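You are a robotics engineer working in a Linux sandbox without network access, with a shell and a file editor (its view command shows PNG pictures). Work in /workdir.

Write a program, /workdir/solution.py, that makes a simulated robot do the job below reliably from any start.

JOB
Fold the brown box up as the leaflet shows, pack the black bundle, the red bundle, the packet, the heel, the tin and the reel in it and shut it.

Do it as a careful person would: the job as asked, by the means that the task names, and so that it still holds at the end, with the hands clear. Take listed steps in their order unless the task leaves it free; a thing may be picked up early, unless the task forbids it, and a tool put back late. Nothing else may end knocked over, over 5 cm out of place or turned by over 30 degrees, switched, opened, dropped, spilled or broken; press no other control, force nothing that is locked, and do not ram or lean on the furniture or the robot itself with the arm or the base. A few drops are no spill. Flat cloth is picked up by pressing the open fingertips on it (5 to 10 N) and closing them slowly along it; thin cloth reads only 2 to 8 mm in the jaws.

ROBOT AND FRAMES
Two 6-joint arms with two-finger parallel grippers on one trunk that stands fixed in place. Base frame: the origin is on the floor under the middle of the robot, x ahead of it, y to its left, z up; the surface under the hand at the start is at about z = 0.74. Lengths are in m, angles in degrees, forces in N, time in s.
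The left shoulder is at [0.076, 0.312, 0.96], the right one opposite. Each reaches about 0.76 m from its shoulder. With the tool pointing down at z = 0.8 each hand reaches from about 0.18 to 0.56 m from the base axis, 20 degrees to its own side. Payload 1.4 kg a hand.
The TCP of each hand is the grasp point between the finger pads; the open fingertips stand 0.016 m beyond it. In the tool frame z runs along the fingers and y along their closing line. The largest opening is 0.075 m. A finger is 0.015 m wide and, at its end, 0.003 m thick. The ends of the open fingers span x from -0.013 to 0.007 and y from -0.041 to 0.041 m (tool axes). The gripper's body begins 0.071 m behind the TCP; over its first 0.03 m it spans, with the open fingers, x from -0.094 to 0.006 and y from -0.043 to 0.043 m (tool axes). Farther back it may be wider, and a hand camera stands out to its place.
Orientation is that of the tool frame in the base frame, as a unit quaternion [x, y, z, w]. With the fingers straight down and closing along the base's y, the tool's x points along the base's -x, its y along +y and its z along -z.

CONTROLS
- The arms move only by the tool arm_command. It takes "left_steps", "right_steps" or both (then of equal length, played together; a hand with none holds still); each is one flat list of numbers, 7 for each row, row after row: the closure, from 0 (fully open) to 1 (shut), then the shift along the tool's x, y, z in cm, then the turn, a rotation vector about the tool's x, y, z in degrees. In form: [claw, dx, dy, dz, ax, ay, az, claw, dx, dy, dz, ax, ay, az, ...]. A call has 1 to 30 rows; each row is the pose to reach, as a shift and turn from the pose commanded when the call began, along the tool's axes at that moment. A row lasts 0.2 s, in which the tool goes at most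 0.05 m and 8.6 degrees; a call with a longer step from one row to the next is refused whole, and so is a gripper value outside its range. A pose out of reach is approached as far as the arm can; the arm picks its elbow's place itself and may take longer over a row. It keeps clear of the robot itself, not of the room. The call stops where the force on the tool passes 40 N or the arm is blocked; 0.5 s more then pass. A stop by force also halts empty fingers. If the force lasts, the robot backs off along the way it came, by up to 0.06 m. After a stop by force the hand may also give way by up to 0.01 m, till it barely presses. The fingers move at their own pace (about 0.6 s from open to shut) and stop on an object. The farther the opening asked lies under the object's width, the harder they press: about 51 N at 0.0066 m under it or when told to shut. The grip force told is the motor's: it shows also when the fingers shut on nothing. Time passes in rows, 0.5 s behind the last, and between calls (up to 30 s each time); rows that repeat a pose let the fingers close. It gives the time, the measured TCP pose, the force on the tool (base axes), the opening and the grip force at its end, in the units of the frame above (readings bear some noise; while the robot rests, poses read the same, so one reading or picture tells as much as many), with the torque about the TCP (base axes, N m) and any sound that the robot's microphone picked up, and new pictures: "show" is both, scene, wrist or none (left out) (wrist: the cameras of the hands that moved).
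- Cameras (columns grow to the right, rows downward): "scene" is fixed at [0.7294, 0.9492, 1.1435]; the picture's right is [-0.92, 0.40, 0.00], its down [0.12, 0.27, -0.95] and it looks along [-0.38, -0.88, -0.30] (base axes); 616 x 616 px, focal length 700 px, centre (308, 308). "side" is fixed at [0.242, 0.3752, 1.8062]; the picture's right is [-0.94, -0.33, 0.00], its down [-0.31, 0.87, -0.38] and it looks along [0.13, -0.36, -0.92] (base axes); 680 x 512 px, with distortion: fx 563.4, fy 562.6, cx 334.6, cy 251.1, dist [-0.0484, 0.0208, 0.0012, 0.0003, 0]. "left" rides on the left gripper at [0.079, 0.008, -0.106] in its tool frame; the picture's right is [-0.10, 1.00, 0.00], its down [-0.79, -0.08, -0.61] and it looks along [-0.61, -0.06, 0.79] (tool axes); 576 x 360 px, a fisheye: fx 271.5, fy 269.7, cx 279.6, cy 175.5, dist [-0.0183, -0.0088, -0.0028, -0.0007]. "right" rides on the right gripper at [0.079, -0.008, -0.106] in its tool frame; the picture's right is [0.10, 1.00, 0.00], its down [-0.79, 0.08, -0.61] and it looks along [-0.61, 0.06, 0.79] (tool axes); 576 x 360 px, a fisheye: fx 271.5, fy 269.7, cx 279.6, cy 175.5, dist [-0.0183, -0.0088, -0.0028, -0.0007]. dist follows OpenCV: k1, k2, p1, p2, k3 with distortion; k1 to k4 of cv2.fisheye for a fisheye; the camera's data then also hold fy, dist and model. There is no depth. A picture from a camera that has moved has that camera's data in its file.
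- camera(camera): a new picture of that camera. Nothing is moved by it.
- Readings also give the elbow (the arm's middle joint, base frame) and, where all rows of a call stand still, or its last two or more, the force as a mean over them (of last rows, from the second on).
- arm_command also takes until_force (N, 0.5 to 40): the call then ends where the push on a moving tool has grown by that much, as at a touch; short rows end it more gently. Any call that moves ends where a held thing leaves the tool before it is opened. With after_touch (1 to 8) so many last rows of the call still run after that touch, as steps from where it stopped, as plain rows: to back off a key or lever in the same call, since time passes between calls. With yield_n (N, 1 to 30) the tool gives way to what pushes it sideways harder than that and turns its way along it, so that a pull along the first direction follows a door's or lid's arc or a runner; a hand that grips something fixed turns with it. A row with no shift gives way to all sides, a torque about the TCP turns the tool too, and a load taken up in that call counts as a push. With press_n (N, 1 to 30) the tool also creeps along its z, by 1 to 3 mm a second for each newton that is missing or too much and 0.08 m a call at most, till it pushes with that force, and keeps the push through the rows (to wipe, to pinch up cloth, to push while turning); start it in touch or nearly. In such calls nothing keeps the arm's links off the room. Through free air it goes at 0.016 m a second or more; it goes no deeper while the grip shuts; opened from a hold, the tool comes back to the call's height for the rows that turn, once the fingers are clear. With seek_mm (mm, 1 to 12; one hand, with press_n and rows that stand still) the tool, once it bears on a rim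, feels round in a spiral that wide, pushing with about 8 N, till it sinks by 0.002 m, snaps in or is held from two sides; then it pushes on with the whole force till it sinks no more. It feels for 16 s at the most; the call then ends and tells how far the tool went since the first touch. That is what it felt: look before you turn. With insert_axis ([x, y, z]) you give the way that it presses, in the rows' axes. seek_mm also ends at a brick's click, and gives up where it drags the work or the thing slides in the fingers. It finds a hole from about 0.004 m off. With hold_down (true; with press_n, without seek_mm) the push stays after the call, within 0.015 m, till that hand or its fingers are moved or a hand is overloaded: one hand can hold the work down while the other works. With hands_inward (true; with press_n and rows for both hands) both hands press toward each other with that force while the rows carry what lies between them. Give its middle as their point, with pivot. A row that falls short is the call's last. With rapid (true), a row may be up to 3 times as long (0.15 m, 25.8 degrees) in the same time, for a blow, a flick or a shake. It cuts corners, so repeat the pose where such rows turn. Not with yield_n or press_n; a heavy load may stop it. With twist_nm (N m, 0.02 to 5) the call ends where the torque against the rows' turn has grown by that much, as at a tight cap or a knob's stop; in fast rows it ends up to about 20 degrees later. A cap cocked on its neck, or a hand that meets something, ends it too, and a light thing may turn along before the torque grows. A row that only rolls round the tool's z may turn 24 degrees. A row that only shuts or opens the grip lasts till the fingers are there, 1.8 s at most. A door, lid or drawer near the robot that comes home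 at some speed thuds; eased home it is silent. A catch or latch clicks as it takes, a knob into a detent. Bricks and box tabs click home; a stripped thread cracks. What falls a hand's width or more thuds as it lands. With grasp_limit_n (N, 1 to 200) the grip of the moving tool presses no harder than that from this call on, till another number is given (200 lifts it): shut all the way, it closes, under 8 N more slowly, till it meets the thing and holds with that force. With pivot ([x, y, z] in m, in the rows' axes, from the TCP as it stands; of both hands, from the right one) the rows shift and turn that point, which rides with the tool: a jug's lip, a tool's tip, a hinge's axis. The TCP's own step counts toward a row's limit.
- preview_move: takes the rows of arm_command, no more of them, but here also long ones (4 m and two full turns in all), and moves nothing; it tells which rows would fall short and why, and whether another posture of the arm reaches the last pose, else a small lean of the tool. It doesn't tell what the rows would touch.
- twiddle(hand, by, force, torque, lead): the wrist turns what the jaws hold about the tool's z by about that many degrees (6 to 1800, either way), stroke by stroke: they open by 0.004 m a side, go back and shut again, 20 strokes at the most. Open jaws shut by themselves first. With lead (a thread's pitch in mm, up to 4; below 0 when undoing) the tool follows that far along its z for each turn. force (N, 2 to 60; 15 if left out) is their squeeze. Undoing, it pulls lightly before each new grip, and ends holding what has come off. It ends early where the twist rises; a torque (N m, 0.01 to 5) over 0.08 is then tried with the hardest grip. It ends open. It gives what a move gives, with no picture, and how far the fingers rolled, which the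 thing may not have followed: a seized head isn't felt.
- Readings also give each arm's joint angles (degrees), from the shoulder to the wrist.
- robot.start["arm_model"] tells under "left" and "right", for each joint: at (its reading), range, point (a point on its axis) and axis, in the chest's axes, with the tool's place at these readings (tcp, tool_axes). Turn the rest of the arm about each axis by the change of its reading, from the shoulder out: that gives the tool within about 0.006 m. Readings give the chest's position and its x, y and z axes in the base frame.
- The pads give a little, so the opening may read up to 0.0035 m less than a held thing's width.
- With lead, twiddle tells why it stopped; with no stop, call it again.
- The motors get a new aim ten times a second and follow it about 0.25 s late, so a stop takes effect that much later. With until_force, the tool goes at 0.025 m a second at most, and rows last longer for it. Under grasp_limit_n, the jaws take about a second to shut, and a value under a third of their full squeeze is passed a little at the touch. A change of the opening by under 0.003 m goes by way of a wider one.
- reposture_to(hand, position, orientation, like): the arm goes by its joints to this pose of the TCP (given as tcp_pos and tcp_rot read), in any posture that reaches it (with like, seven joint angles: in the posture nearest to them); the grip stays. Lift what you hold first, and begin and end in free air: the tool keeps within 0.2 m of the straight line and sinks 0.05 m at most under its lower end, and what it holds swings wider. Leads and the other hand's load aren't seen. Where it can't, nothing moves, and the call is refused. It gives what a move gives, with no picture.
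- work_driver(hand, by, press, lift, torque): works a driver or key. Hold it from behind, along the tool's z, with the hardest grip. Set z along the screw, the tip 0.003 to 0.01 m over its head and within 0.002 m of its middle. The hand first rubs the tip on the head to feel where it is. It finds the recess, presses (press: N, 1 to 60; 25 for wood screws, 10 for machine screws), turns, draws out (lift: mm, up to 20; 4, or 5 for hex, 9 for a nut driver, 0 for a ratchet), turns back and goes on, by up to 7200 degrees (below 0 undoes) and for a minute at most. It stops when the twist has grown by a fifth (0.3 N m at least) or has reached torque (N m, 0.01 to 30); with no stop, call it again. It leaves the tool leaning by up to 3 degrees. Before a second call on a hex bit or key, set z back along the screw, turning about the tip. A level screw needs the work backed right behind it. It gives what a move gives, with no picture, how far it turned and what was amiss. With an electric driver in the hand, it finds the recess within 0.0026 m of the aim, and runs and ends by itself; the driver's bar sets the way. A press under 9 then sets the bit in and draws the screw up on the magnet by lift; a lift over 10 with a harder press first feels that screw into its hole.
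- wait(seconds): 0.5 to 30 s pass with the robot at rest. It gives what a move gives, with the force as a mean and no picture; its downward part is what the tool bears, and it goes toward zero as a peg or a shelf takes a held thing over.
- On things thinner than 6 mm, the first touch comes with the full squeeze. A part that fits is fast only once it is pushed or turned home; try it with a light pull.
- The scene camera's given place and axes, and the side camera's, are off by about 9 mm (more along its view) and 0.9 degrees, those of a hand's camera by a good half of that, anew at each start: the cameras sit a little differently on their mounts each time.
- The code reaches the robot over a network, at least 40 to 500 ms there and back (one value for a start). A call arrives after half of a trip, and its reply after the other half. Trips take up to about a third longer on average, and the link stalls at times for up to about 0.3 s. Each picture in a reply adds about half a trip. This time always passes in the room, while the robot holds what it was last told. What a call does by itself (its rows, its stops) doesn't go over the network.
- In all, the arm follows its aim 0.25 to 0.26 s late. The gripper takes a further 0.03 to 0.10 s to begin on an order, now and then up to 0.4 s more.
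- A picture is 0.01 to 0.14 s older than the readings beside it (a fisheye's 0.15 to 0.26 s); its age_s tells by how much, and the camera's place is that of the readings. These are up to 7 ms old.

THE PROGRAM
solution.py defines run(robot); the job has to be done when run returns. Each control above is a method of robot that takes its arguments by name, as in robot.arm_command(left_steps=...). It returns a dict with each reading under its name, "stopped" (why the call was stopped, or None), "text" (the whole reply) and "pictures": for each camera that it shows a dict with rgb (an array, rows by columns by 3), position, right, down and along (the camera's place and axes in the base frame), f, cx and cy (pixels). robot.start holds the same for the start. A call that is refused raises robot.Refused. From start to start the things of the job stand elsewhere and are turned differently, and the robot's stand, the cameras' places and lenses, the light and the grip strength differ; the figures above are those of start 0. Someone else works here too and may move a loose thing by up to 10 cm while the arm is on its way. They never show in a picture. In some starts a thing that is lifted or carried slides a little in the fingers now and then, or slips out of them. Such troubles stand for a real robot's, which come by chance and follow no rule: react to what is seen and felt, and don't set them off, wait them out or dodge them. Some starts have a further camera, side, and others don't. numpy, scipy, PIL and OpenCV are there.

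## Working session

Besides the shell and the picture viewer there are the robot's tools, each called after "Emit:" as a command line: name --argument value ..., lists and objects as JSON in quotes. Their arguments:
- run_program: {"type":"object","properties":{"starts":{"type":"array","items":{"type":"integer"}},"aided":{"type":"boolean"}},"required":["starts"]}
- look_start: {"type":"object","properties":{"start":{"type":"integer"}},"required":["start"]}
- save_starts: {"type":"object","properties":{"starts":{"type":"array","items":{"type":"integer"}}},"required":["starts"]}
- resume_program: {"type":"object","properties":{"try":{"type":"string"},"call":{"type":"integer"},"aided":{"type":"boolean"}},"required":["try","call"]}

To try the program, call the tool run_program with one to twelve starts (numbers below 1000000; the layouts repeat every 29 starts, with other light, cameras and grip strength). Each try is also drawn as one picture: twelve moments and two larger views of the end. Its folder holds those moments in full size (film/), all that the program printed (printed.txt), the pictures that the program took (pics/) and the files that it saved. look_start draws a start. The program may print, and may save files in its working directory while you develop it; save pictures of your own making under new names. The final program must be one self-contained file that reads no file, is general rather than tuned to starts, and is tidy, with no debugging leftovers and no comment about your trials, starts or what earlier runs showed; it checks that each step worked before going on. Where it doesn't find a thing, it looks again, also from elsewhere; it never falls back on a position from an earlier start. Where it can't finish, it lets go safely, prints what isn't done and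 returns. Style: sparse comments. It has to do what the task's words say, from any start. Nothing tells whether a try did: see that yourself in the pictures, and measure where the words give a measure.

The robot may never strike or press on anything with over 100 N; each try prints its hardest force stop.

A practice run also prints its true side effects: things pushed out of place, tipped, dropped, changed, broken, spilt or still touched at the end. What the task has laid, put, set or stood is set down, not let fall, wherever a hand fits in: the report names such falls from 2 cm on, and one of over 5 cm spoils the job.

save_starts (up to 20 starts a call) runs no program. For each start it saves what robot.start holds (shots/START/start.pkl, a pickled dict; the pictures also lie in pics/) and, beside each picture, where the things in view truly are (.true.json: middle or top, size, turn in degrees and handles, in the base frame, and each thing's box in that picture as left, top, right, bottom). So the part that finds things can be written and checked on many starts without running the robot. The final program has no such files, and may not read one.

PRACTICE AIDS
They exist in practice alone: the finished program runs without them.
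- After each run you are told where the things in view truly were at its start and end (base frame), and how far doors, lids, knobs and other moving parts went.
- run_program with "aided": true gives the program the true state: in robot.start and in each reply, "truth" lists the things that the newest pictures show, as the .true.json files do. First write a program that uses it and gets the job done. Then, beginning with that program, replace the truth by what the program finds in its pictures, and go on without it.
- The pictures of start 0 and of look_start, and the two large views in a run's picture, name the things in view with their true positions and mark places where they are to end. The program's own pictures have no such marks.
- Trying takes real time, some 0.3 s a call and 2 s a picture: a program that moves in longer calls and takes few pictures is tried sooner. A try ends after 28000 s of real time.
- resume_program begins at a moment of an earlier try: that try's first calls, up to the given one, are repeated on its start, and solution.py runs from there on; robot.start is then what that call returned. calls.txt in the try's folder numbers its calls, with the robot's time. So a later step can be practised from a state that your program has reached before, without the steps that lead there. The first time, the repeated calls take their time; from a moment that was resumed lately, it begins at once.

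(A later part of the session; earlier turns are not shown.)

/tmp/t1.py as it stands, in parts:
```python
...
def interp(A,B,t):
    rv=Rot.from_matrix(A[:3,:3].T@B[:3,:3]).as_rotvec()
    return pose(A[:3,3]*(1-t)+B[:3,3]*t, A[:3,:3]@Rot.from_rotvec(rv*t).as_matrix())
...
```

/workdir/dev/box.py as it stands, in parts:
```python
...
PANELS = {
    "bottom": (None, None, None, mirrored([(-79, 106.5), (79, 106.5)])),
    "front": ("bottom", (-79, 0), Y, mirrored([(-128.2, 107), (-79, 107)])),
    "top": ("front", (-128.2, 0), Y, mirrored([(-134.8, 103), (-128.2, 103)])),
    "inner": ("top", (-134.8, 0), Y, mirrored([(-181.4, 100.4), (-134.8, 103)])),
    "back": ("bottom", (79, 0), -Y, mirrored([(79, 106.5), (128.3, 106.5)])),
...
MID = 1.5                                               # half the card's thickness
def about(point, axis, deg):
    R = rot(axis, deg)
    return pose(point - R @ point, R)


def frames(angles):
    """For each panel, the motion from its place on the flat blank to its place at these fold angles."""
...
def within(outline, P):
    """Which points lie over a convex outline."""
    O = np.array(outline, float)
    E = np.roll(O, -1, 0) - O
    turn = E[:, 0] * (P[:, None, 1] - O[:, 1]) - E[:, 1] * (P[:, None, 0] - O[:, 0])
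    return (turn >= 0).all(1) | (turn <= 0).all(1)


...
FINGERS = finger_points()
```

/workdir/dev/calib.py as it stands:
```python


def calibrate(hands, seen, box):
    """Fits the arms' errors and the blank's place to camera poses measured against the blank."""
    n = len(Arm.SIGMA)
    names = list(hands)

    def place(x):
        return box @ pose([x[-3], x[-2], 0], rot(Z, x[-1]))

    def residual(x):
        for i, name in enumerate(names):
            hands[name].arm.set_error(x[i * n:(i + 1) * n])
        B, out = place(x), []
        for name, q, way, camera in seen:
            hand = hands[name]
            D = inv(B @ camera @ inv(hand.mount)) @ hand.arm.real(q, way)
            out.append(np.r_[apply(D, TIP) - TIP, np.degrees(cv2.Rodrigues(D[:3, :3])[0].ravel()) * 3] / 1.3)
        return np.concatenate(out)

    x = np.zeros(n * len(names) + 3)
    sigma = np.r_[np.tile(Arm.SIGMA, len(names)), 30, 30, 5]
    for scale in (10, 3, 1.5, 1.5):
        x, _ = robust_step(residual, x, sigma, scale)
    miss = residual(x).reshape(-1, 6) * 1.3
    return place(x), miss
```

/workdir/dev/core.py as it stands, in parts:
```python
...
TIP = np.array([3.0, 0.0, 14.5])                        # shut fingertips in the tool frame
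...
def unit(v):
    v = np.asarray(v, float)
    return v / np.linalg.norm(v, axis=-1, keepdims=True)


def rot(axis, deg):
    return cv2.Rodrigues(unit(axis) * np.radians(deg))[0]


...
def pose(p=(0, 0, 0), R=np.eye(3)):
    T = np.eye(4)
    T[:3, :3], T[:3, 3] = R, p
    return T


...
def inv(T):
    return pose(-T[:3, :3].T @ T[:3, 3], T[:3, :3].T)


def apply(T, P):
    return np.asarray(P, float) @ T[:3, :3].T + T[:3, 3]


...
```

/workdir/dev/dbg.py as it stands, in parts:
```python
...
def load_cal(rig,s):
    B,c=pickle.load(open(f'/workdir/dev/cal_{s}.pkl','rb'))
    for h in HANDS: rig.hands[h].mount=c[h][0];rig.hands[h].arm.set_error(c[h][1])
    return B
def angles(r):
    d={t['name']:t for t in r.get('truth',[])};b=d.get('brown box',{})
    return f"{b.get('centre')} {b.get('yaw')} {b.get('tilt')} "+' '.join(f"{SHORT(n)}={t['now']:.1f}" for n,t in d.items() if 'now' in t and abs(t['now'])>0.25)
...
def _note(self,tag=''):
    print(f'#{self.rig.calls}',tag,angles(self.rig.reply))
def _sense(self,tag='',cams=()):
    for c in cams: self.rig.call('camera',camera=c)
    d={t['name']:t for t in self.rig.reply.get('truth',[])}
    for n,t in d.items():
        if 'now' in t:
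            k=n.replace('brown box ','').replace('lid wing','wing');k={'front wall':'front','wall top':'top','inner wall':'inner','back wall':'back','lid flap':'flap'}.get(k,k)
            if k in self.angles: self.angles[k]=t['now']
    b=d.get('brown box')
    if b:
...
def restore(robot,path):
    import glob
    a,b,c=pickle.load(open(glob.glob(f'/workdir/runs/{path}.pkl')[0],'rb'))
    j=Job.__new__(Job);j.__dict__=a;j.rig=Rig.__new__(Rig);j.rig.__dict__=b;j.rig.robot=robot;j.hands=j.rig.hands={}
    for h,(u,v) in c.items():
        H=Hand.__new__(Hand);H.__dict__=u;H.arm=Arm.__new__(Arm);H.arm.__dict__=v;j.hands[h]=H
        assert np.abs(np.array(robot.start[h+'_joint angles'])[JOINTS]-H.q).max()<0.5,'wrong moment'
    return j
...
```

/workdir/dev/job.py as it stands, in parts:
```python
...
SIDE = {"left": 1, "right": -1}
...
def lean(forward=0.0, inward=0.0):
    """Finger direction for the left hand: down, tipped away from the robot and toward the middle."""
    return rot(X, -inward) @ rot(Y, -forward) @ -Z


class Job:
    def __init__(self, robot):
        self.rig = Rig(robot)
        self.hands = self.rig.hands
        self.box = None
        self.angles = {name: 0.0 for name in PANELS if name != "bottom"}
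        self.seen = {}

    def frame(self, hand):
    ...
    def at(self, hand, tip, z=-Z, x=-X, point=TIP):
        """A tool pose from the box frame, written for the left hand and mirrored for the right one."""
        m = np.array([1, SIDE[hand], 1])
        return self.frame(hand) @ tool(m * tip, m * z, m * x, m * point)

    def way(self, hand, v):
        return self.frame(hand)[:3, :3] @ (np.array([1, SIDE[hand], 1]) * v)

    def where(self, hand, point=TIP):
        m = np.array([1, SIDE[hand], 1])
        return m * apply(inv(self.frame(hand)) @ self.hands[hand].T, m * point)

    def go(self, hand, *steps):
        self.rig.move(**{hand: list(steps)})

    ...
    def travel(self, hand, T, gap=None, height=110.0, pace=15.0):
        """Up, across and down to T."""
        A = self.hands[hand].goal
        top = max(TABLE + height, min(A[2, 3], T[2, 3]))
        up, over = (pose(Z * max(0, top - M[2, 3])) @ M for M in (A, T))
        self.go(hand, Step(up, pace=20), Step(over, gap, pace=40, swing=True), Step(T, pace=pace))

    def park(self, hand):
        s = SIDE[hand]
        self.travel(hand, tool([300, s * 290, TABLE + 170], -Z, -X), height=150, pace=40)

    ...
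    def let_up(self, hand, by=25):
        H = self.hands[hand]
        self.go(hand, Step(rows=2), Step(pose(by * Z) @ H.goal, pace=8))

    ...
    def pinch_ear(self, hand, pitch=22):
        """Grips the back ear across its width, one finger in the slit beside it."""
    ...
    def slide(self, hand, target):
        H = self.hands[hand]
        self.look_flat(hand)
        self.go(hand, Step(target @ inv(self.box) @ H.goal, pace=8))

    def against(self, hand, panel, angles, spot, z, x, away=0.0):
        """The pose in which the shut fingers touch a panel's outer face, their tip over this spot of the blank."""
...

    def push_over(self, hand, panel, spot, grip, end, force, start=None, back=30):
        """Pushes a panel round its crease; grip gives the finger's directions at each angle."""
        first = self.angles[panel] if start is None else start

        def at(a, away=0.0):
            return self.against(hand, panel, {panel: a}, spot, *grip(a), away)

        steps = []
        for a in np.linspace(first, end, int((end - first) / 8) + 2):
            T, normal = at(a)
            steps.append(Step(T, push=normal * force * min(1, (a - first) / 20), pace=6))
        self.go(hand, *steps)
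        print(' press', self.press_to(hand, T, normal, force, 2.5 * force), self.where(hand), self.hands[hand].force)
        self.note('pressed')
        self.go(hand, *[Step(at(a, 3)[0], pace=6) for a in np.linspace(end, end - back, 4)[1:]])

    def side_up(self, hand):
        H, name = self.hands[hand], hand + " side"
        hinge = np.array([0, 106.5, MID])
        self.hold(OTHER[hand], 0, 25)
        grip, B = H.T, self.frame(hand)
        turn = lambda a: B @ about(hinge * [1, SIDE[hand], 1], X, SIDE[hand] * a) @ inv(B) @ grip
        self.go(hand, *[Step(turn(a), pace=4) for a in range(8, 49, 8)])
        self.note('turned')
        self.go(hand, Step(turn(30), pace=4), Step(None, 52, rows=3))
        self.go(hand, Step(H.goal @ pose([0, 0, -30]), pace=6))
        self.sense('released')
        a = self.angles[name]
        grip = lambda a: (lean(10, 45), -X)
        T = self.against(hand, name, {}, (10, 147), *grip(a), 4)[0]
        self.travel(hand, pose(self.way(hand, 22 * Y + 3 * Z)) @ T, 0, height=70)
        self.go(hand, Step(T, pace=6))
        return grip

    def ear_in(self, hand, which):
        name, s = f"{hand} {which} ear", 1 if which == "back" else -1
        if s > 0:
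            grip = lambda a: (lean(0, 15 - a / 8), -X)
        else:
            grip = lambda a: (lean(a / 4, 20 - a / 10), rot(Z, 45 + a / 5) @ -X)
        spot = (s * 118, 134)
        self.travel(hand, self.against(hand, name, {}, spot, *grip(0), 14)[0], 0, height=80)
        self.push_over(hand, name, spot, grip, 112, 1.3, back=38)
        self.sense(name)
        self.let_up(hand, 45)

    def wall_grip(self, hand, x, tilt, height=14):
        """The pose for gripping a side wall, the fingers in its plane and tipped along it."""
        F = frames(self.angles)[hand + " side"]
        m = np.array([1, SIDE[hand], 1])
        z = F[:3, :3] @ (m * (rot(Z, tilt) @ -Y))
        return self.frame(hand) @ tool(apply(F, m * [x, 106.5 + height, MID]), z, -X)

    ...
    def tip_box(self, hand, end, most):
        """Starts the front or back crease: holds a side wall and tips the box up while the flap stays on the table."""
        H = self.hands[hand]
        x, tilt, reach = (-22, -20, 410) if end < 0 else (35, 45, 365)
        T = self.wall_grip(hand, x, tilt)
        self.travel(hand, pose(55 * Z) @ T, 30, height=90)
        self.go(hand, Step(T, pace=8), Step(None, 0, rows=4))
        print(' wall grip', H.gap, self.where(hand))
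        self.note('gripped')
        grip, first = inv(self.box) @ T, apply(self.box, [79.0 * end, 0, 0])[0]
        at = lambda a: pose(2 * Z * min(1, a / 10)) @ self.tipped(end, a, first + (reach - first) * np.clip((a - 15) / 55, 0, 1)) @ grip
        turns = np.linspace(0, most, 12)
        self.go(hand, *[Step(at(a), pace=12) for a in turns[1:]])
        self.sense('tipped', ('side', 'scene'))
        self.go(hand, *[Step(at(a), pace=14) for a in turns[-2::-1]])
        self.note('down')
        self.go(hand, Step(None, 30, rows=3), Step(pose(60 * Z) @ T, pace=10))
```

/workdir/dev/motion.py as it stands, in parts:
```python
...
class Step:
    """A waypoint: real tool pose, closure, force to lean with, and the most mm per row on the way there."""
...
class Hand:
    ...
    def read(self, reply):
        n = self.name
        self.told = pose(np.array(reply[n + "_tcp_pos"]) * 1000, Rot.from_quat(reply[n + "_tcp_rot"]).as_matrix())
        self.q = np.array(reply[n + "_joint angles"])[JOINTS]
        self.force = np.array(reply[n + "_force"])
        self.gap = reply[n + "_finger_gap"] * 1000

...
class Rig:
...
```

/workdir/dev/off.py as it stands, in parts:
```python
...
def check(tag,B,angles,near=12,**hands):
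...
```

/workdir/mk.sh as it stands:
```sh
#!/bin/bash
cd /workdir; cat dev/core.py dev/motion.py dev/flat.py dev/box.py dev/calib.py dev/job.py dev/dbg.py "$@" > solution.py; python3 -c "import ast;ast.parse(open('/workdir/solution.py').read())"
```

```bash
cd /workdir; d=$(ls -d runs/* | tail -1); echo $d; head -90 $d/printed.txt
```

```text
runs/026_start10
#3 start [0.392, 0.04, 0.741] -90.0 0 
 pinch 42.2 [ 94.9 129.8   1.8] [ 1.2 -0.7  5.1]
#16 slid [0.378, 0.004, 0.741] -89.0 0 Lbear=0.7 Lside=0.9
#20 turned [0.378, 0.004, 0.741] -89.0 0 Lbear=-0.6 Lside=46.0
#22 released [0.378, 0.004, 0.741] -89.0 0 Lbear=1.1 Lside=19.7
 press (np.float64(1.4287930485710196), np.float64(5.665047884130338)) [10.8 99.1 36.8] [ 0.5  4.5 -0.7]
#27 pressed [0.378, 0.004, 0.741] -89.0 0 Lside=113.6 Lbear=1.0
#28 rest [0.378, 0.004, 0.741] -89.0 0 Lside=64.0 Lbear=1.0
#32  [0.378, 0.004, 0.741] -89.0 0 Lside=60.1
== saved a at call 32
 pinch 42.1 [ 95.7 139.3   0.1] [-4.  -3.1 13.1]
#43  [0.379, -0.003, 0.742] -89.0 0 Rbear=-0.5 Rside=0.5
#47 turned [0.379, -0.004, 0.742] -89.0 0 Rbear=-4.2 Lside=59.9 Rside=43.7 bwall=-0.4
#49 released [0.378, -0.004, 0.741] -89.0 0 Rbear=2.6 Lside=59.9 Rside=19.7
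 press (np.float64(1.3964333718309867), np.float64(6.614476203881399)) [  7.2 131.5  33.2] [ 0.4 -4.5 -2.2]
#56 pressed [0.377, -0.003, 0.741] -89.0 0 Rside=51.9 Lside=59.9 Rbear=0.6
#57 rest [0.377, -0.003, 0.741] -89.0 0 Rside=25.8 Lside=59.9 Rbear=0.6
 press (np.float64(-1.1115195374535902), np.float64(7.98675957177393)) [  5.1 116.1  36.9] [ 1.2 -4.4 -3.5]
#62 pressed [0.377, -0.003, 0.741] -89.0 0 Rside=74.2 Lside=59.9 Rbear=0.6
#63 rest [0.377, -0.003, 0.741] -89.0 0 Rside=36.5 Lside=59.9 Rbear=0.6
 press (np.float64(-0.923899225466912), np.float64(6.065836344737822)) [ 10.7 109.8  41.5] [-0.3 -3.6 -1.2]
#67 pressed [0.377, -0.003, 0.741] -89.0 0 Rside=84.3 Lside=59.9 Rbear=0.6
#68 rest [0.377, -0.002, 0.741] -89.0 0 Rside=44.2 Lside=59.9 Rbear=0.6
 press (np.float64(1.059062079256901), np.float64(4.62567766160746)) [  9.3 104.9  39.6] [ 1.2 -4.1 -0.4]
#71 pressed [0.377, -0.002, 0.741] -89.0 0 Rside=92.5 Lside=59.9 Rbear=0.6
#72 rest [0.377, -0.002, 0.741] -89.0 0 Rside=50.1 Lside=59.9 Rbear=0.6
 press (np.float64(0.5676851889046783), np.float64(6.338657271858824)) [ 5.7 98.6 35.7] [ 2.3 -3.6  0.5]
#76 pressed [0.377, -0.002, 0.741] -89.0 0 Rside=102.2 Lside=59.9 Rbear=0.6
#77 rest [0.377, -0.002, 0.741] -89.0 0 Rside=56.6 Lside=59.9 Rbear=0.6
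#79  [0.377, -0.002, 0.741] -89.0 0 Rside=56.6 Lside=59.9 Rbear=0.6
== saved b at call 79
 press (np.float64(-4.7143335364982955), 1.3) [-61.6  89.9  51.8] [ 0.  -1.2 -0.6]
#82 pressed [0.377, -0.002, 0.741] -89.0 0 Rfear=119.6 Rside=51.0 Lside=59.8 Lbear=0.9
#83 right front ear [0.377, -0.002, 0.741] -89.0 0 Rfear=67.3 Lside=59.8 Rside=51.1
 press (np.float64(-8.038765574517543), 1.3) [59.4 95.5 43.8] [ 0.6 -0.5 -0.4]
#87 pressed [0.377, -0.002, 0.741] -89.0 0 Rbear=126.6 Rside=51.0 Lside=59.8 Lbear=0.9
#88 right back ear [0.377, -0.002, 0.741] -89.0 0 Rbear=78.0 Lside=59.8 Rside=50.8
#95  [0.379, 0.001, 0.741] -89.0 0 Rside=51.0 Lside=59.8 Rfear=61.8 Rbear=65.4
 press (np.float64(-2.492669643533859), 1.3) [-64.9  87.   47.8] [ 1.2 -0.9 -0.7]
#98 pressed [0.379, 0.001, 0.741] -89.0 0 Lfear=122.6 Lside=56.8 Rside=51.0 Rfear=61.8 Rbear=65.4
#99 left front ear [0.379, 0.001, 0.741] -89.0 0 Lfear=78.6 Rside=51.0 Lside=56.1 Rfear=61.8 Rbear=65.4
 press (np.float64(-6.374460935461536), 1.3) [61.  90.8 42.5] [ 2.4 -0.9 -0.6]
#103 pressed [0.379, 0.001, 0.741] -89.0 0 Lbear=114.7 Lside=60.7 Rside=51.0 Rfear=61.8 Rbear=65.4
#104 left back ear [0.379, 0.001, 0.741] -89.0 0 Lbear=75.1 Rside=51.0 Lside=56.7 Rfear=61.8 Rbear=65.4
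#109  [0.378, 0.001, 0.741] -89.0 0 Lbear=60.2 Lside=56.3 Lfear=67.3 Rbear=65.4
== saved c at call 109
 wall grip 0.2 [-24.  114.2  16.1]
#111 gripped [0.375, -0.009, 0.741] -91.0 0 Lside=33.3 Lfear=67.0 Lbear=43.0
#114 tipped [0.37, -0.006, 0.742] -91.0 0 Lside=46.9 Lbear=46.7 Lfear=67.0
#115 down [0.368, -0.004, 0.742] -93.0 0 Lside=47.5 Lfear=67.0 Lbear=38.9 bwall=0.3
#118  [0.36, -0.001, 0.742] -93.0 0 Lside=46.9 Lfear=66.9 Lbear=46.7
== saved d at call 118
```

```bash
cd /workdir
cat > /tmp/t.py <<'E'
exec(open('/workdir/dev/off.py').read())
j=Job.__new__(Job);j.seen={};j.angles={n:0. for n in PANELS};j.hands=HH
def sched(keys):
    K=np.array(keys,float)
    def f(a):
        fw,inw,az=[np.interp(a,K[:,0],K[:,i]) for i in (1,2,3)]
        return lean(fw,inw),rot(Z,az)@X
    return f
G={'front':sched([(0,5,35,70),(60,20,20,45),(110,20,-5,45),(150,10,-15,70)]),'back':sched([(0,0,15,180),(90,0,0,180),(150,0,-12,150)])}
for bx in (350,390):
  j.box=B=pose([bx,0,740]);j.angles.update({'left side':77,'right side':77})
  for which,s in (('front',-1),('back',1)):
    hold=j.at('right',[-s*35,50,3],lean(15,30))
    name=f'left {which} ear'
    for a in (0,30,60,90,120,150):
        T,n=j.against('left',name,{name:a},(s*118,134),*G[which](a))
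        F=B@frames({**j.angles,name:a})[name];P=apply(inv(F)@T,FINGERS);P=P[within(PANELS[name][3],P)];c=P[P[:,2].argmax()]
        check(f'{bx} {which} {a} contact {c} tip {apply(inv(F)@T,TIP)}',B,{**j.angles,name:a},near=8,left=(T,0),right=(hold,0))
E
python3 /tmp/t.py
```

```text
350 front 0 contact [-121.9  148.7    0. ] tip [-118.   134.   -10.4] | L room 9 tip-Lfear 0 finger-PLATE 14 body-PLATE 0 | R room 54 tip-bottom -1 body-Rside 6 | apart 179
350 front 30 contact [-131.   145.7    0. ] tip [-118.   134.    -5.9] | L room 12 tip-Lfear 0 finger-PLATE 0 body-PLATE 0 | R room 54 tip-bottom -1 body-Rside 6 | apart 148
350 front 60 contact [-115.   135.1    0. ] tip [-118.   134.    -3.7] | L room 19 tip-Lfear 1 finger-PLATE 0 body-PLATE 0 | R room 54 tip-bottom -1 body-Rside 6 | apart 122
350 front 90 contact [-117.2  135.3    0. ] tip [-118.   134.    -4.6] | L room 37 tip-Lfear 0 finger-PLATE 8 body-PLATE 0 | R room 54 tip-bottom -1 body-Rside 6 | apart 77
350 front 120 contact [-119.2  135.4    0. ] tip [-118.   134.    -4.5] | L room 53 tip-Lfear 0 body-PLATE 10 | R room 54 tip-bottom -1 body-Rside 6 | apart 40
350 front 150 contact [-120.   135.5   -0. ] tip [-118.   134.    -4.1] | L room 45 tip-Lfear 0 | R room 54 tip-bottom -1 body-Rside 6 | apart 40
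350 back 0 contact [114.  151.7  -0. ] tip [118.  134.   -5.2] | L room 39 tip-Lbear 0 finger-Lbear 5 | R room 37 tip-bottom -1 body-Rside 6 cam-PLATE 14 | apart 184
350 back 30 contact [117.7 149.7   0. ] tip [118.  134.   -7.5] | L room 34 tip-Lbear -0 finger-Lbear 6 | R room 37 tip-bottom -1 body-Rside 6 cam-PLATE 14 | apart 159
350 back 60 contact [122.3 147.6   0. ] tip [118.  134.   -7.1] | L room 31 tip-Lbear 0 finger-Lbear 7 | R room 37 tip-bottom -1 body-Rside 6 cam-PLATE 14 | apart 130
350 back 90 contact [120.5 132.9  -0. ] tip [118. 134.  -4.] | L room 30 tip-Lbear 0 finger-Lbear 7 | R room 37 tip-bottom -1 body-Rside 6 cam-PLATE 14 | apart 104
350 back 120 contact [116.5 134.7   0. ] tip [118.  134.   -4.5] | L room 27 tip-Lbear 0 | R room 37 tip-bottom -1 body-Rside 6 cam-PLATE 14 | apart 90
350 back 150 contact [117.8 135.4  -0. ] tip [118.  134.   -4.6] | L room 26 tip-Lbear 0 | R room 37 tip-bottom -1 body-Rside 6 cam-PLATE 14 | apart 74
390 front 0 contact [-121.9  148.7    0. ] tip [-118.   134.   -10.4] | L room 17 tip-Lfear 0 | R room 64 tip-bottom -1 body-Rside 6 | apart 179
390 front 30 contact [-131.   145.7   -0. ] tip [-118.   134.    -5.9] | L room 18 tip-Lfear 0 body-PLATE 1 | R room 64 tip-bottom -1 body-Rside 6 | apart 148
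390 front 60 contact [-115.   135.1    0. ] tip [-118.   134.    -3.7] | L room 24 tip-Lfear 1 body-PLATE 0 | R room 64 tip-bottom -1 body-Rside 6 | apart 122
390 front 90 contact [-117.2  135.3    0. ] tip [-118.   134.    -4.6] | L room 41 tip-Lfear 0 | R room 64 tip-bottom -1 body-Rside 6 | apart 77
390 front 120 contact [-119.2  135.4    0. ] tip [-118.   134.    -4.5] | L room 46 tip-Lfear 0 | R room 64 tip-bottom -1 body-Rside 6 | apart 40
390 front 150 contact [-120.   135.5   -0. ] tip [-118.   134.    -4.1] | L room 44 tip-Lfear 0 | R room 64 tip-bottom -1 body-Rside 6 | apart 37
390 back 0 contact [114.  151.7  -0. ] tip [118.  134.   -5.2] | L room 28 tip-Lbear 0 finger-Lbear 5 | R room 46 tip-bottom -1 body-Rside 6 | apart 184
390 back 30 contact [117.7 149.7   0. ] tip [118.  134.   -7.5] | L room 22 tip-Lbear -0 finger-Lbear 6 | R room 46 tip-bottom -1 body-Rside 6 | apart 159
390 back 60 contact [122.3 147.6   0. ] tip [118.  134.   -7.1] | L room 18 tip-Lbear 0 finger-Lbear 7 | R room 46 tip-bottom -1 body-Rside 6 | apart 130
390 back 90 contact [120.5 132.9  -0. ] tip [118. 134.  -4.] | L room 19 tip-Lbear 0 finger-Lbear 7 | R room 46 tip-bottom -1 body-Rside 6 | apart 104
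390 back 120 contact [116.5 134.7   0. ] tip [118.  134.   -4.5] | L room 18 tip-Lbear 0 | R room 46 tip-bottom -1 body-Rside 6 | apart 90
390 back 150 contact [117.8 135.4  -0. ] tip [118.  134.   -4.6] | L room 18 tip-Lbear 0 | R room 46 tip-bottom -1 body-Rside 6 | apart 76
```

```bash
cd /workdir && sed -i "s/^G={.*/G={'front':sched([(0,0,40,95),(45,6,32,90),(90,12,10,80),(150,8,-12,80)]),'back':sched([(0,0,15,180),(90,0,0,180),(150,0,-12,160)])}/; s/\[-s\*35,50,3\],lean(15,30)/[-s*25,40,3],lean(12,22)/" /tmp/t.py && python3 /tmp/t.py | grep front
```

```text
350 front 0 contact [-120.3  149.8   -0. ] tip [-118.   134.    -9.1] | L room 17 tip-Lfear 0 | R room 60 tip-bottom -1 | apart 162
350 front 30 contact [-120.3  149.    -0. ] tip [-118.   134.   -10.3] | L room 18 tip-Lfear 0 | R room 60 tip-bottom -1 | apart 133
350 front 60 contact [-128.   145.4   -0. ] tip [-118.   134.    -6.8] | L room 27 tip-Lfear -0 | R room 60 tip-bottom -1 | apart 93
350 front 90 contact [-114.7  134.4   -0. ] tip [-118.   134.    -3.5] | L room 42 tip-Lfear 0 finger-Lfear 7 | R room 60 tip-bottom -1 | apart 53
350 front 120 contact [-116.8  134.9    0. ] tip [-118.   134.    -4.6] | L room 57 tip-Lfear 1 | R room 60 tip-bottom -1 | apart 35
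350 front 150 contact [-119.2  135.5   -0. ] tip [-118.   134.    -4.5] | L room 46 tip-Lfear 0 | R room 60 tip-bottom -1 | apart 14
390 front 0 contact [-120.3  149.8   -0. ] tip [-118.   134.    -9.1] | L room 27 tip-Lfear 0 | R room 71 tip-bottom -1 | apart 162
390 front 30 contact [-120.3  149.    -0. ] tip [-118.   134.   -10.3] | L room 26 tip-Lfear 0 | R room 71 tip-bottom -1 | apart 133
390 front 60 contact [-128.   145.4   -0. ] tip [-118.   134.    -6.8] | L room 34 tip-Lfear -0 | R room 71 tip-bottom -1 | apart 93
390 front 90 contact [-114.7  134.4   -0. ] tip [-118.   134.    -3.5] | L room 48 tip-Lfear 0 finger-Lfear 7 | R room 71 tip-bottom -1 | apart 53
390 front 120 contact [-116.8  134.9    0. ] tip [-118.   134.    -4.6] | L room 57 tip-Lfear 1 | R room 71 tip-bottom -1 | apart 35
390 front 150 contact [-119.2  135.5   -0. ] tip [-118.   134.    -4.5] | L room 44 tip-Lfear 0 | R room 71 tip-bottom -1 | apart 10
```

```bash
cd /workdir && python3 - <<'E'
s=open('/workdir/dev/job.py').read()
s=s.replace('''class Job:''','''def postures(*keys):
    """Finger and flat-side directions by fold angle, from rows of: angle, forward lean, inward lean, heading."""
    K = np.array(keys, float)

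    def grip(a):
        forward, inward, heading = (np.interp(a, K[:, 0], K[:, i]) for i in (1, 2, 3))
        return lean(forward, inward), rot(Z, heading) @ X
    return grip


class Job:''')
a=s.index('        if s > 0:\n');b=s.index('        spot = (s * 118')
s=s[:a]+'''        if s > 0:
            grip = postures((0, 0, 15, 180), (90, 0, 0, 180), (150, 0, -12, 160))
        else:
            grip = postures((0, 0, 40, 95), (45, 6, 32, 90), (90, 12, 10, 80), (150, 8, -12, 80))
'''+s[b:]
s=s.replace("self.push_over(hand, name, spot, grip, 112, 1.3, back=38)","self.push_over(hand, name, spot, grip, 148, 1.0, back=85)")
s=s.replace("np.linspace(end, end - back, 4)[1:]","np.linspace(end, end - back, 7)[1:]")
s=s.replace("grip = lambda a: (lean(10, 45), -X)","grip = postures((90, 10, 45, 180), (135, 10, 25, 180))")
s=s.replace("self.travel(hand, pose(55 * Z) @ T, 30, height=90)","out = pose(55 * unit(Z + self.way(hand, Y) / np.tan(np.radians(self.angles[hand + ' side'])))) @ T\n        self.travel(hand, out, 30, height=90)")
s=s.replace("Step(pose(60 * Z) @ T, pace=10))","Step(out, pace=10))")
open('/workdir/dev/job.py','w').write(s)
E
cat > dev/e1.py <<'E'
def run(robot):
    j=Job(robot);j.box=load_cal(j.rig,10)
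    j.park('right');j.park('left')
    j.sense('start',('side',))
    j.pinch_ear('left');j.slide('left',pose([365,0,740]));j.sense('slid')
    g=j.side_up('left');j.push_over('left','left side',(10,145),g,134,4.5,back=70);j.sense('rest')
    j.let_up('left',50);j.let_up('right');j.park('left');j.sense('',('side',));j.save('a')
    j.pinch_ear('right');j.sense()
    g=j.side_up('right');j.push_over('right','right side',(10,145),g,134,4.5,back=70);j.sense('rest')
    j.let_up('right',50);j.park('right');j.let_up('left');j.sense('',('side',));j.save('b')
    j.hold('left',112,30,15,lean(15,22))
    for w in ('front','back'): j.ear_in('right',w)
    j.let_up('left',60);j.park('left');j.hold('right',112,30,15,lean(15,22));j.sense('',('side',))
    for w in ('front','back'): j.ear_in('left',w)
    j.let_up('right',60);j.park('right');j.sense('',('side','scene'));j.save('c')
    j.tip_box('left',-1,78);j.sense('',('side','scene'));j.save('d')
E
./mk.sh dev/e1.py; cat > last.sh <<'E'
#!/bin/bash
cd /workdir; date; d=$(ls -d runs/* | tail -1); echo $d; sed 's/np.float64//g; s/\(\.[0-9]\)[0-9]\{6,\}/\1/g' $d/printed.txt | head -${1:-90} | cut -c1-220
E
chmod +x last.sh
```

```text
(no output)
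```

Emit:
run_program --starts '[10]' --aided true

```text
start 10: the program ran to its end; ended at 229 s after 105 calls; force stops 0; side effects: none; picture: runs/027_start10/film.png
truly, at the start (base frame, m): brown box middle [0.392, 0.04, 0.741], turned -90.0 degrees; black bundle middle [0.257, 0.29, 0.75], turned 21.0 degrees; brown box inside top [0.393, 0.04, 0.743], turned -90.0 degrees; red bundle middle [0.434, -0.251, 0.75], turned -116.0 degrees; packet middle [0.478, 0.25, 0.751], turned 163.0 degrees; heel middle [0.68, -0.226, 0.751], turned 73.0 degrees; tin middle [0.585, -0.205, 0.75], turned -2.0 degrees; reel middle [0.565, 0.24, 0.755], turned 147.0 degrees; yellow duster middle [0.373, -0.577, 0.74]; pink sock middle [0.64, -0.682, 0.743]; brown box left front ear middle [0.287, 0.172, 0.741], turned to -0.0 degrees (shut 90.0, open 0.0); brown box left side middle [0.392, 0.171, 0.741], turned to 0.0 degrees (shut 90.0, open 0.0)
truly, at the end (base frame, m): brown box middle [0.357, -0.025, 0.742], turned -91.0 degrees; black bundle middle [0.257, 0.29, 0.75], turned 21.0 degrees; brown box inside top [0.359, -0.025, 0.743], turned -91.0 degrees; red bundle middle [0.434, -0.251, 0.75], turned -116.0 degrees; packet middle [0.478, 0.25, 0.751], turned 163.0 degrees; heel middle [0.68, -0.226, 0.751], turned 73.0 degrees; tin middle [0.585, -0.205, 0.75], turned -2.0 degrees; reel middle [0.565, 0.24, 0.755], turned 147.0 degrees; brown box left side middle [0.358, 0.091, 0.764], turned to 67.0 degrees (shut 90.0, open 0.0); brown box left front ear middle [0.275, 0.066, 0.775], turned to 76.1 degrees (shut 90.0, open 0.0); brown box left back ear middle [0.442, 0.066, 0.774], turned to 72.2 degrees (shut 90.0, open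 0.0); brown box front wall middle [0.258, -0.024, 0.756], turned to 35.7 degrees (shut 90.0, open 0.0); brown box wall top middle [0.235, -0.024, 0.772], turned to 1.3 degrees (shut 90.0, open 0.0); brown box back wall middle [0.461, -0.026, 0.742], turned to -0.0 degrees (shut 90.0, open 0.0); brown box inner wall middle [0.214, -0.023, 0.789], turned to 1.3 degrees (shut 90.0, open 0.0); brown box left lid wing middle [0.564, 0.094, 0.742], turned to 0.1 degrees (shut 90.0, open 0.0)
truly, parts that move: brown box left front ear turns from 90 (shut) to 0 (open) degrees: -0 at the start, -1.5 to 144.7 on the way, 76.1 at the end; brown box left side turns from 90 (shut) to 0 (open) degrees: 0 at the start, 0 to 135.2 on the way, 67 at the end; brown box right front ear turns from 90 (shut) to 0 (open) degrees: -0 at the start, -0 to 142.5 on the way, 75.7 at the end; brown box right side turns from 90 (shut) to 0 (open) degrees: 0 at the start, 0 to 124.1 on the way, 64.9 at the end; brown box right back ear turns from 90 (shut) to 0 (open) degrees: 0 at the start, -4 to 3.2 on the way, 0.4 at the end; brown box front wall turns from 90 (shut) to 0 (open) degrees: -0 at the start, -0.3 to 77.2 on the way, 35.7 at the end; brown box wall top turns from 90 (shut) to 0 (open) degrees: -0 at the start, -0 to 1.4 on the way, 1.3 at the end; brown box inner wall turns from 90 (shut) to 0 (open) degrees: -0 at the start, -0 to 1.4 on the way, 1.3 at the end
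 [0.371, 0.002, 0.741] -88.0 0 Lside=135.2 Lbear=-1.4 Lfear=-1.5
#32 rest [0.371, 0.002, 0.741] -88.0 0 Lside=78.4 Lbear=-1.3 Lfear=-1.3
#36  [0.371, 0.002, 0.741] -88.0 0 Lside=78.4
== saved a at call 36
 pinch 42.2 [ 97.8 134.9   0.1] [-1.6 -1.  15.7]
#47  [0.371, 0.002, 0.741] -88.0 0 
#51 turned [0.371, 0.0, 0.742] -88.0 0 Rbear=-4.0 Lside=78.3 Rside=43.3 bwall=-0.3 Lbear=-1.3
#53 released [0.371, 0.0, 0.741] -88.0 0 Rbear=0.8 Rside=18.9 Lside=78.3 Lbear=-1.3
 press (np.float64(0.5095315964999753), 4.5) [ 9.3 86.8 27.8] [-1.3 -3.6  0.9]
#57 pressed [0.371, 0.0, 0.741] -88.0 0 Rside=124.1 Lside=78.3 Rbear=0.8 Lbear=-1.3
#58 rest [0.371, 0.0, 0.741] -88.0 0 Rside=64.8 Lside=78.3 Rbear=0.8 Lbear=-1.3
#62  [0.371, 0.0, 0.741] -88.0 0 Lside=78.3 Lfear=-1.2 Lbear=-1.3 Rside=64.8
== saved b at call 62
 press (np.float64(-2.9885225555061123), 1.0) [-43.9  97.6  36.7] [-0.7  1.2 -1.5]
#68 pressed [0.372, -0.001, 0.741] -88.0 0 Rfear=142.5 Rside=55.1 Lbear=-1.2
#69 right front ear [0.372, -0.001, 0.741] -88.0 0 Rfear=75.9 Lbear=-1.2 Rside=55.2
 press (np.float64(-5.520762571698319), 1.0) [ 50.4 113.8  39.9] [ 5.7 -0.4  2. ]
#74 pressed [0.369, 0.001, 0.741] -89.0 0 Rbear=1.4 Rside=87.6 Lbear=-1.2 Lside=78.2 Rfear=75.8
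#75 right back ear [0.369, 0.001, 0.742] -89.0 0 Rbear=3.2 Lbear=-1.2 Rside=83.6 Lside=78.2
#82  [0.37, 0.003, 0.742] -89.0 0 Rbear=0.4 Rside=65.0 Lbear=-1.2
 press (np.float64(-1.4308588111350637), 1.0) [-42.9  86.9  34.7] [-1.1  1.1  0.2]
#85 pressed [0.37, 0.003, 0.741] -89.0 0 Lfear=144.7 Lside=70.5 Rbear=0.4
#86 left front ear [0.37, 0.003, 0.741] -89.0 0 Lfear=77.1 Rbear=0.4 Lside=70.5
 press (np.float64(-4.980431056697289), 1.0) [43.2 95.7 35.6] [ 0.5  0.5 -1.7]
#90 pressed [0.37, 0.003, 0.741] -89.0 0 Lbear=149.0 Lside=68.7 Rbear=0.4 Lfear=77.1 Rside=64.9
#91 left back ear [0.37, 0.003, 0.741] -89.0 0 Lbear=81.0 Rbear=0.4 Lside=68.7 Rside=64.9
#96  [0.369, 0.002, 0.742] -89.0 0 Lbear=81.0 Lside=68.7 Lfear=77.1 Rbear=0.4
== saved c at call 96
 wall grip 2.0 [-16.  110.3  16.9]
#98 gripped [0.371, -0.008, 0.742] -89.0 0 Lside=67.5 Lfear=77.0 Lbear=72.2 fwall=0.4 bwall=-0.6
#101 tipped [0.441, -0.015, 0.819] -87.0 77 Lside=63.4 Lfear=83.0 Lbear=72.2 fwall=76.9 walltop=1.4 innerwall=1.4 bwall=-1.5
#102 down [0.357, -0.026, 0.744] -91.0 2 Lside=67.2 Lfear=76.1 Lbear=72.2 fwall=36.1 bwall=1.5 walltop=1.3 innerwall=1.4
#105  [0.357, -0.025, 0.742] -91.0 0 Lside=67.0 Lfear=76.1 Lbear=72.2 fwall=35.7 walltop=1.3 innerwall=1.3
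== saved d at call 105
```

```bash
/workdir/last.sh 20
```

```text
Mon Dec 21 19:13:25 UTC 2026
runs/027_start10
#3 start [0.392, 0.04, 0.741] -90.0 0 
 pinch 42.3 [ 94.9 130.    1.5] [ 1.9 -0.9  5.8]
#16 slid [0.372, 0.003, 0.741] -89.0 0 Lbear=0.8 Lside=0.9
#20 turned [0.371, 0.003, 0.741] -89.0 0 Lbear=-1.2 Lside=45.1
#22 released [0.371, 0.003, 0.741] -88.0 0 Lbear=1.3 Lside=18.8
 press ((1.1), (9.1)) [14.3 85.  30.6] [1.  4.7 0.5]
#31 pressed [0.371, 0.002, 0.741] -88.0 0 Lside=135.2 Lbear=-1.4 Lfear=-1.5
#32 rest [0.371, 0.002, 0.741] -88.0 0 Lside=78.4 Lbear=-1.3 Lfear=-1.3
#36  [0.371, 0.002, 0.741] -88.0 0 Lside=78.4
== saved a at call 36
 pinch 42.2 [ 97.8 134.9   0.1] [-1.6 -1.  15.7]
#47  [0.371, 0.002, 0.741] -88.0 0 
#51 turned [0.371, 0.0, 0.742] -88.0 0 Rbear=-4.0 Lside=78.3 Rside=43.3 bwall=-0.3 Lbear=-1.3
#53 released [0.371, 0.0, 0.741] -88.0 0 Rbear=0.8 Rside=18.9 Lside=78.3 Lbear=-1.3
 press ((0.5), 4.5) [ 9.3 86.8 27.8] [-1.3 -3.6  0.9]
#57 pressed [0.371, 0.0, 0.741] -88.0 0 Rside=124.1 Lside=78.3 Rbear=0.8 Lbear=-1.3
#58 rest [0.371, 0.0, 0.741] -88.0 0 Rside=64.8 Lside=78.3 Rbear=0.8 Lbear=-1.3
#62  [0.371, 0.0, 0.741] -88.0 0 Lside=78.3 Lfear=-1.2 Lbear=-1.3 Rside=64.8
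== saved b at call 62
 press ((-2.9), 1.0) [-43.9  97.6  36.7] [-0.7  1.2 -1.5]
```

```bash
cd /workdir
cat >> dev/job.py <<'E'

    def roll_front(self, hand, y=35):
        """Raises the front wall and rolls the inner wall over the ears until its tabs click."""
        H, first = self.hands[hand], self.angles["front"]

        def bent(total):
            return {"front": 90, "top": min(90, total * 0.55), "inner": total - min(90, total * 0.55)}

        def shut(angles, force, away=0.0):
            T, normal = self.against(hand, "inner", angles, (-168, y), -Z, Y, away)
            return Step(T, push=normal * force, pace=6)

        def astride(total, tilt, slack, force):
            F = frames(bent(total))["inner"]
            P = apply(F, [-134.8 - np.interp(total, [85, 180], [33, 38]), y, 0])
            gap = (P[0] + 80.5 + slack) / np.cos(np.radians(tilt))
            T = self.at(hand, P, lean(tilt), Y, TIP + Y * gap / 2)
            return Step(T, gap, push=self.way(hand, force), pace=4, rows=2)

        T = shut({"front": first}, 0).T
        self.travel(hand, pose(self.way(hand, -7 * X)) @ T, 0, height=110, pace=8)
        self.go(hand, *[shut({"front": a}, min(2.5, (a - first) / 4)) for a in np.linspace(first, 90, 8)])
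        self.note('front up')
        self.go(hand, *[shut(bent(t), 3 + t / 30) for t in (10, 20, 35)])
        self.note('35')
        self.go(hand, *[shut(bent(t), 5 + t / 60) for t in (50, 65, 85)])
        self.sense('85', ('side', 'scene'))
        s = astride(85, 0, 14, [2, 0, -6])
        s.rows = 8
        self.go(hand, s)
        self.note('opened')
        for total, tilt, slack, force in ((105, 12, 12, [2, 0, -6]), (112, 10, 2, [3, 0, -6]), (128, 3, 0, [4, 0, -5]), (145, 0, 0, [4, 0, -4]), (162, 0, 0, [4, 0, -3]), (180, -2, -2, [4, 0, -2])):
            self.go(hand, astride(total, tilt, slack, force))
            self.note(f'{total} gap {H.gap:.1f} {self.where(hand)} {H.force}')
        self.go(hand, Step(None, 0, push=H.push, rows=3))
        self.sense(f'squeezed {H.gap}', ('side', 'scene'))
        self.go(hand, Step(None, 30, rows=3))
        self.let_up(hand, 60)
        self.sense('rolled')
E
python3 - <<'E'
s=open('/workdir/dev/dbg.py').read()
s=s.replace("""    print(f'#{self.rig.calls}',tag,angles(self.rig.reply))""","""    print(f'#{self.rig.calls}',tag,angles(self.rig.reply))
_call=Rig.call
def _heard(self,control,**a):
    r=_call(self,control,**a)
    for l in r['text'].split('\\n'):
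        if any(w in l for w in ('click','sound','thud','heard','crack')): print('   SOUND',self.calls,l[:150])
    return r
Rig.call=_heard""")
open('/workdir/dev/dbg.py','w').write(s)
E
cat > /tmp/t.py <<'E'
exec(open('/workdir/dev/off.py').read())
j=Job.__new__(Job);j.seen={};j.angles={n:0. for n in PANELS};j.hands=HH
j.box=B=pose([357,-25,740]);j.angles.update({n:72 for n in PANELS if 'side' in n or 'ear' in n})
hold=j.at('right',[30,45,3],lean(5,20))
for an in ({'front':36},{'front':50},{'front':90},{'front':90,'top':45,'inner':40},{'front':90,'top':80,'inner':70}):
    T,n=j.against('left','inner',an,(-168,35),-Z,Y)
    check(f'{an}',B,{**j.angles,**an},near=8,left=(T,0),right=(hold,0))
E
python3 /tmp/t.py
```

```text
{'front': 36} | L room 52 finger-PLATE 0 finger-inner -1 body-PLATE 0 | R room 68 tip-bottom -1 finger-Rbear 4 | apart 46
{'front': 50} | L room 44 tip-inner 0 finger-inner 0 | R room 68 tip-bottom -1 finger-Rbear 4 | apart 25
{'front': 90} | L room 34 tip-inner -0 | R room 68 tip-bottom -1 finger-Rbear 4 cam-inner -1 | apart 18
{'front': 90, 'top': 45, 'inner': 40} | L room 36 tip-inner 0 | R room 68 tip-bottom -1 finger-Rbear 4 | apart 1
{'front': 90, 'top': 80, 'inner': 70} | L room 43 tip-inner 1 | R room 68 tip-bottom -1 finger-Rbear 4 | apart 3
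```

```bash
cd /workdir && cat > /tmp/t.py <<'E'
exec(open('/workdir/dev/off.py').read())
j=Job.__new__(Job);j.seen={};j.angles={n:0. for n in PANELS};j.hands=HH
j.box=B=pose([357,-25,740]);j.angles.update({n:72 for n in PANELS if 'side' in n or 'ear' in n})
for tag,hold,gap in (('a',j.at('right',[35,50,3],lean(0,22),rot(Z,135)@X),0),('b',j.at('right',[35,55,3],lean(-5,20),rot(Z,150)@X),0),('w',j.wall_grip('right',-10,0),3)):
 for an in ({'front':36},{'front':90},{'front':90,'top':45,'inner':40},{'front':90,'top':80,'inner':70}):
    T,n=j.against('left','inner',an,(-174,45),-Z,Y)
    check(f'{tag} {an}',B,{**j.angles,**an},near=8,left=(T,0),right=(hold,gap))
E
python3 /tmp/t.py
```

```text
a {'front': 36} | L room 49 tip-inner -1 finger-PLATE 4 finger-inner 2 body-PLATE 5 | R room 61 tip-bottom -1 | apart 95
a {'front': 90} | L room 34 tip-inner 0 | R room 61 tip-bottom -1 | apart 17
a {'front': 90, 'top': 45, 'inner': 40} | L room 37 tip-inner 0 | R room 61 tip-bottom -1 | apart 1
a {'front': 90, 'top': 80, 'inner': 70} | L room 45 tip-inner 1 | R room 61 tip-bottom -1 | apart 4
b {'front': 36} | L room 49 tip-inner -1 finger-PLATE 4 finger-inner 2 body-PLATE 5 | R room 51 tip-bottom -1 finger-Rbear 4 | apart 96
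b {'front': 90} | L room 34 tip-inner 0 | R room 51 tip-bottom -1 finger-Rbear 4 | apart 29
b {'front': 90, 'top': 45, 'inner': 40} | L room 37 tip-inner 0 | R room 51 tip-bottom -1 finger-Rbear 4 | apart 9
b {'front': 90, 'top': 80, 'inner': 70} | L room 45 tip-inner 1 | R room 51 tip-bottom -1 finger-Rbear 4 | apart 18
w {'front': 36} | L room 49 tip-inner -1 finger-PLATE 4 finger-inner 2 body-PLATE 5 | R room 60 tip-Rside -0 finger-Rside -0 | apart 53
w {'front': 90} | L room 34 tip-inner 0 | R room 60 tip-Rside -0 finger-Rside -0 | apart 60
w {'front': 90, 'top': 45, 'inner': 40} | L room 37 tip-inner 0 | R room 60 tip-Rside -0 finger-Rside -0 | apart 39
w {'front': 90, 'top': 80, 'inner': 70} | L room 45 tip-inner 1 | R room 60 tip-Rside -0 finger-Rside -0 | apart 43
```

```bash
cd /workdir && python3 - <<'E'
s=open('/workdir/dev/job.py').read()
s=s.replace("def push_over(self, hand, panel, spot, grip, end, force, start=None, back=30):","def push_over(self, hand, panel, spot, grip, end, force, start=None, back=30, also=lambda a: {}):")
s=s.replace("return self.against(hand, panel, {panel: a}, spot, *grip(a), away)","return self.against(hand, panel, {panel: a, **also(a)}, spot, *grip(a), away)")
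s=s.replace("postures((0, 0, 15, 180), (90, 0, 0, 180), (150, 0, -12, 160))","postures((0, 0, 28, 180), (90, -6, 5, 180), (150, -3, -10, 160))")
s=s.replace("postures((0, 0, 40, 95), (45, 6, 32, 90)","postures((0, 0, 44, 95), (45, 6, 34, 90)")
s=s.replace("spot = (s * 118, 134)","spot, side = (s * 122, 128), self.angles[hand + ' side']\n        also = lambda a: {hand + ' side': side + np.interp(a, [0, 10, 40, 90, 150], [0, 18, 18, 4, -3])}")
s=s.replace("148, 1.0, back=85)","152, 1.3, back=85, also=also)")
a=s.index("        self.note('down')");b=s.index("    def roll_front")
s=s[:a]+'''        self.note('down')
        self.out = out

    def pin_wall(self, hand, force=15):
        """Stands the gripped wall upright and presses it on the table."""
        H = self.hands[hand]
        hinge = np.array([0, SIDE[hand] * 106.5, MID])
        turn = self.box @ about(hinge, X, SIDE[hand] * (88 - self.angles[hand + " side"])) @ inv(self.box)
        self.go(hand, Step(turn @ H.goal, pace=5), Step(None, push=-force * Z, rows=3))

'''+s[b:]
s=s.replace("(-22, -20, 410)","(-26, -24, 410)").replace("(-168, y)","(-173 + 5 * min(1, angles.get('top', 0) / 20), y)").replace("y=35):","y=40):")
open('/workdir/dev/job.py','w').write(s)
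E
cat > dev/e1.py <<'E'
def run(robot):
    j=restore(robot,'027*/b');j.rig.reply=robot.start
    j.hold('left',112,30,15,lean(15,22))
    for w in ('front','back'): j.ear_in('right',w)
    j.let_up('left',60);j.park('left');j.hold('right',112,30,15,lean(15,22));j.sense('',('side',))
    for w in ('front','back'): j.ear_in('left',w)
    j.let_up('right',60);j.park('left');j.sense('',('side','scene'));j.save('c')
    j.tip_box('right',-1,88);j.pin_wall('right');j.sense('',('side','scene'));j.save('d')
    j.roll_front('left');j.park('left');j.sense('',('side','scene'));j.save('e')
E
./mk.sh dev/e1.py
```

```text
(no output)
```

Emit:
resume_program --try "runs/027_start10" --call 62 --aided true

```text
start 10: the program crashed; ended at 113 s after 0 calls; force stops 1, the hardest at 40 N; side effects: none; picture: runs/028_start10/film.png
truly, at the start (base frame, m): brown box middle [0.392, 0.04, 0.741], turned -90.0 degrees; black bundle middle [0.257, 0.29, 0.75], turned 21.0 degrees; brown box inside top [0.393, 0.04, 0.743], turned -90.0 degrees; red bundle middle [0.434, -0.251, 0.75], turned -116.0 degrees; packet middle [0.478, 0.25, 0.751], turned 163.0 degrees; heel middle [0.68, -0.226, 0.751], turned 73.0 degrees; tin middle [0.585, -0.205, 0.75], turned -2.0 degrees; reel middle [0.565, 0.24, 0.755], turned 147.0 degrees; yellow duster middle [0.373, -0.577, 0.74]; pink sock middle [0.64, -0.682, 0.743]; brown box left front ear middle [0.287, 0.172, 0.741], turned to -0.0 degrees (shut 90.0, open 0.0); brown box left side middle [0.392, 0.171, 0.741], turned to 0.0 degrees (shut 90.0, open 0.0)
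truly, at the end (base frame, m): brown box middle [0.378, 0.01, 0.741], turned -85.0 degrees; black bundle middle [0.257, 0.29, 0.75], turned 21.0 degrees; brown box inside top [0.38, 0.01, 0.743], turned -85.0 degrees; red bundle middle [0.434, -0.251, 0.75], turned -116.0 degrees; packet middle [0.478, 0.25, 0.751], turned 163.0 degrees; heel middle [0.68, -0.226, 0.751], turned 73.0 degrees; tin middle [0.585, -0.205, 0.75], turned -2.0 degrees; reel middle [0.565, 0.24, 0.755], turned 147.0 degrees; brown box left side middle [0.367, 0.14, 0.746], turned to 10.2 degrees (shut 90.0, open 0.0); brown box front wall middle [0.274, 0.002, 0.742], turned to 0.0 degrees (shut 90.0, open 0.0); brown box left front ear middle [0.263, 0.132, 0.746], turned to 0.0 degrees (shut 90.0, open 0.0); brown box wall top middle [0.247, -0.001, 0.742], turned to -0.0 degrees (shut 90.0, open 0.0); brown box back wall middle [0.481, 0.018, 0.741], turned to 0.0 degrees (shut 90.0, open 0.0); brown box left back ear middle [0.47, 0.148, 0.746], turned to 1.0 degrees (shut 90.0, open 0.0); brown box inner wall middle [0.219, -0.003, 0.742], turned to -0.0 degrees (shut 90.0, open 0.0); brown box right side middle [0.388, -0.121, 0.742], turned to 0.0 degrees (shut 90.0, open 0.0)
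truly, parts that move: brown box left front ear turns from 90 (shut) to 0 (open) degrees: -0 at the start, -0 to -0 on the way, 0 at the end; brown box left side turns from 90 (shut) to 0 (open) degrees: 0 at the start, 0 to 45 on the way, 10.2 at the end; brown box right front ear turns from 90 (shut) to 0 (open) degrees: -0 at the start, -0 to -0 on the way, -0 at the end; brown box right side turns from 90 (shut) to 0 (open) degrees: 0 at the start, 0 to 0 on the way, 0 at the end; brown box right back ear turns from 90 (shut) to 0 (open) degrees: 0 at the start, 0 to 0.1 on the way, 0 at the end; brown box front wall turns from 90 (shut) to 0 (open) degrees: -0 at the start, -0 to -0 on the way, 0 at the end; brown box wall top turns from 90 (shut) to 0 (open) degrees: -0 at the start, -0 to -0 on the way, -0 at the end; brown box inner wall turns from 90 (shut) to 0 (open) degrees: -0 at the start, -0 to -0 on the way, -0 at the end
Traceback (most recent call last):
  File "solution.py", line 857, in run
    j=restore(robot,'027*/b');j.rig.reply=robot.start
  File "solution.py", line 853, in restore
    assert np.abs(np.array(robot.start[h+'_joint angles'])[JOINTS]-H.q).max()<0.5,'wrong moment'
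           ^^^^^^^^^^^^^^^^^^^^^^^^^^^^^^^^^^^^^^^^^^^^^^^^^^^^^^^^^^^^^^^^^^^^^^
AssertionError: wrong moment
```

```bash
/workdir/last.sh 70
```

```text
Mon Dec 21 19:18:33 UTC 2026
runs/028_start10
Traceback (most recent call last):
  File "solution.py", line 857, in run
    j=restore(robot,'027*/b');j.rig.reply=robot.start
  File "solution.py", line 853, in restore
    assert np.abs(np.array(robot.start[h+'_joint angles'])[JOINTS]-H.q).max()<0.5,'wrong moment'
           ^^^^^^^^^^^^^^^^^^^^^^^^^^^^^^^^^^^^^^^^^^^^^^^^^^^^^^^^^^^^^^^^^^^^^^
AssertionError: wrong moment
```

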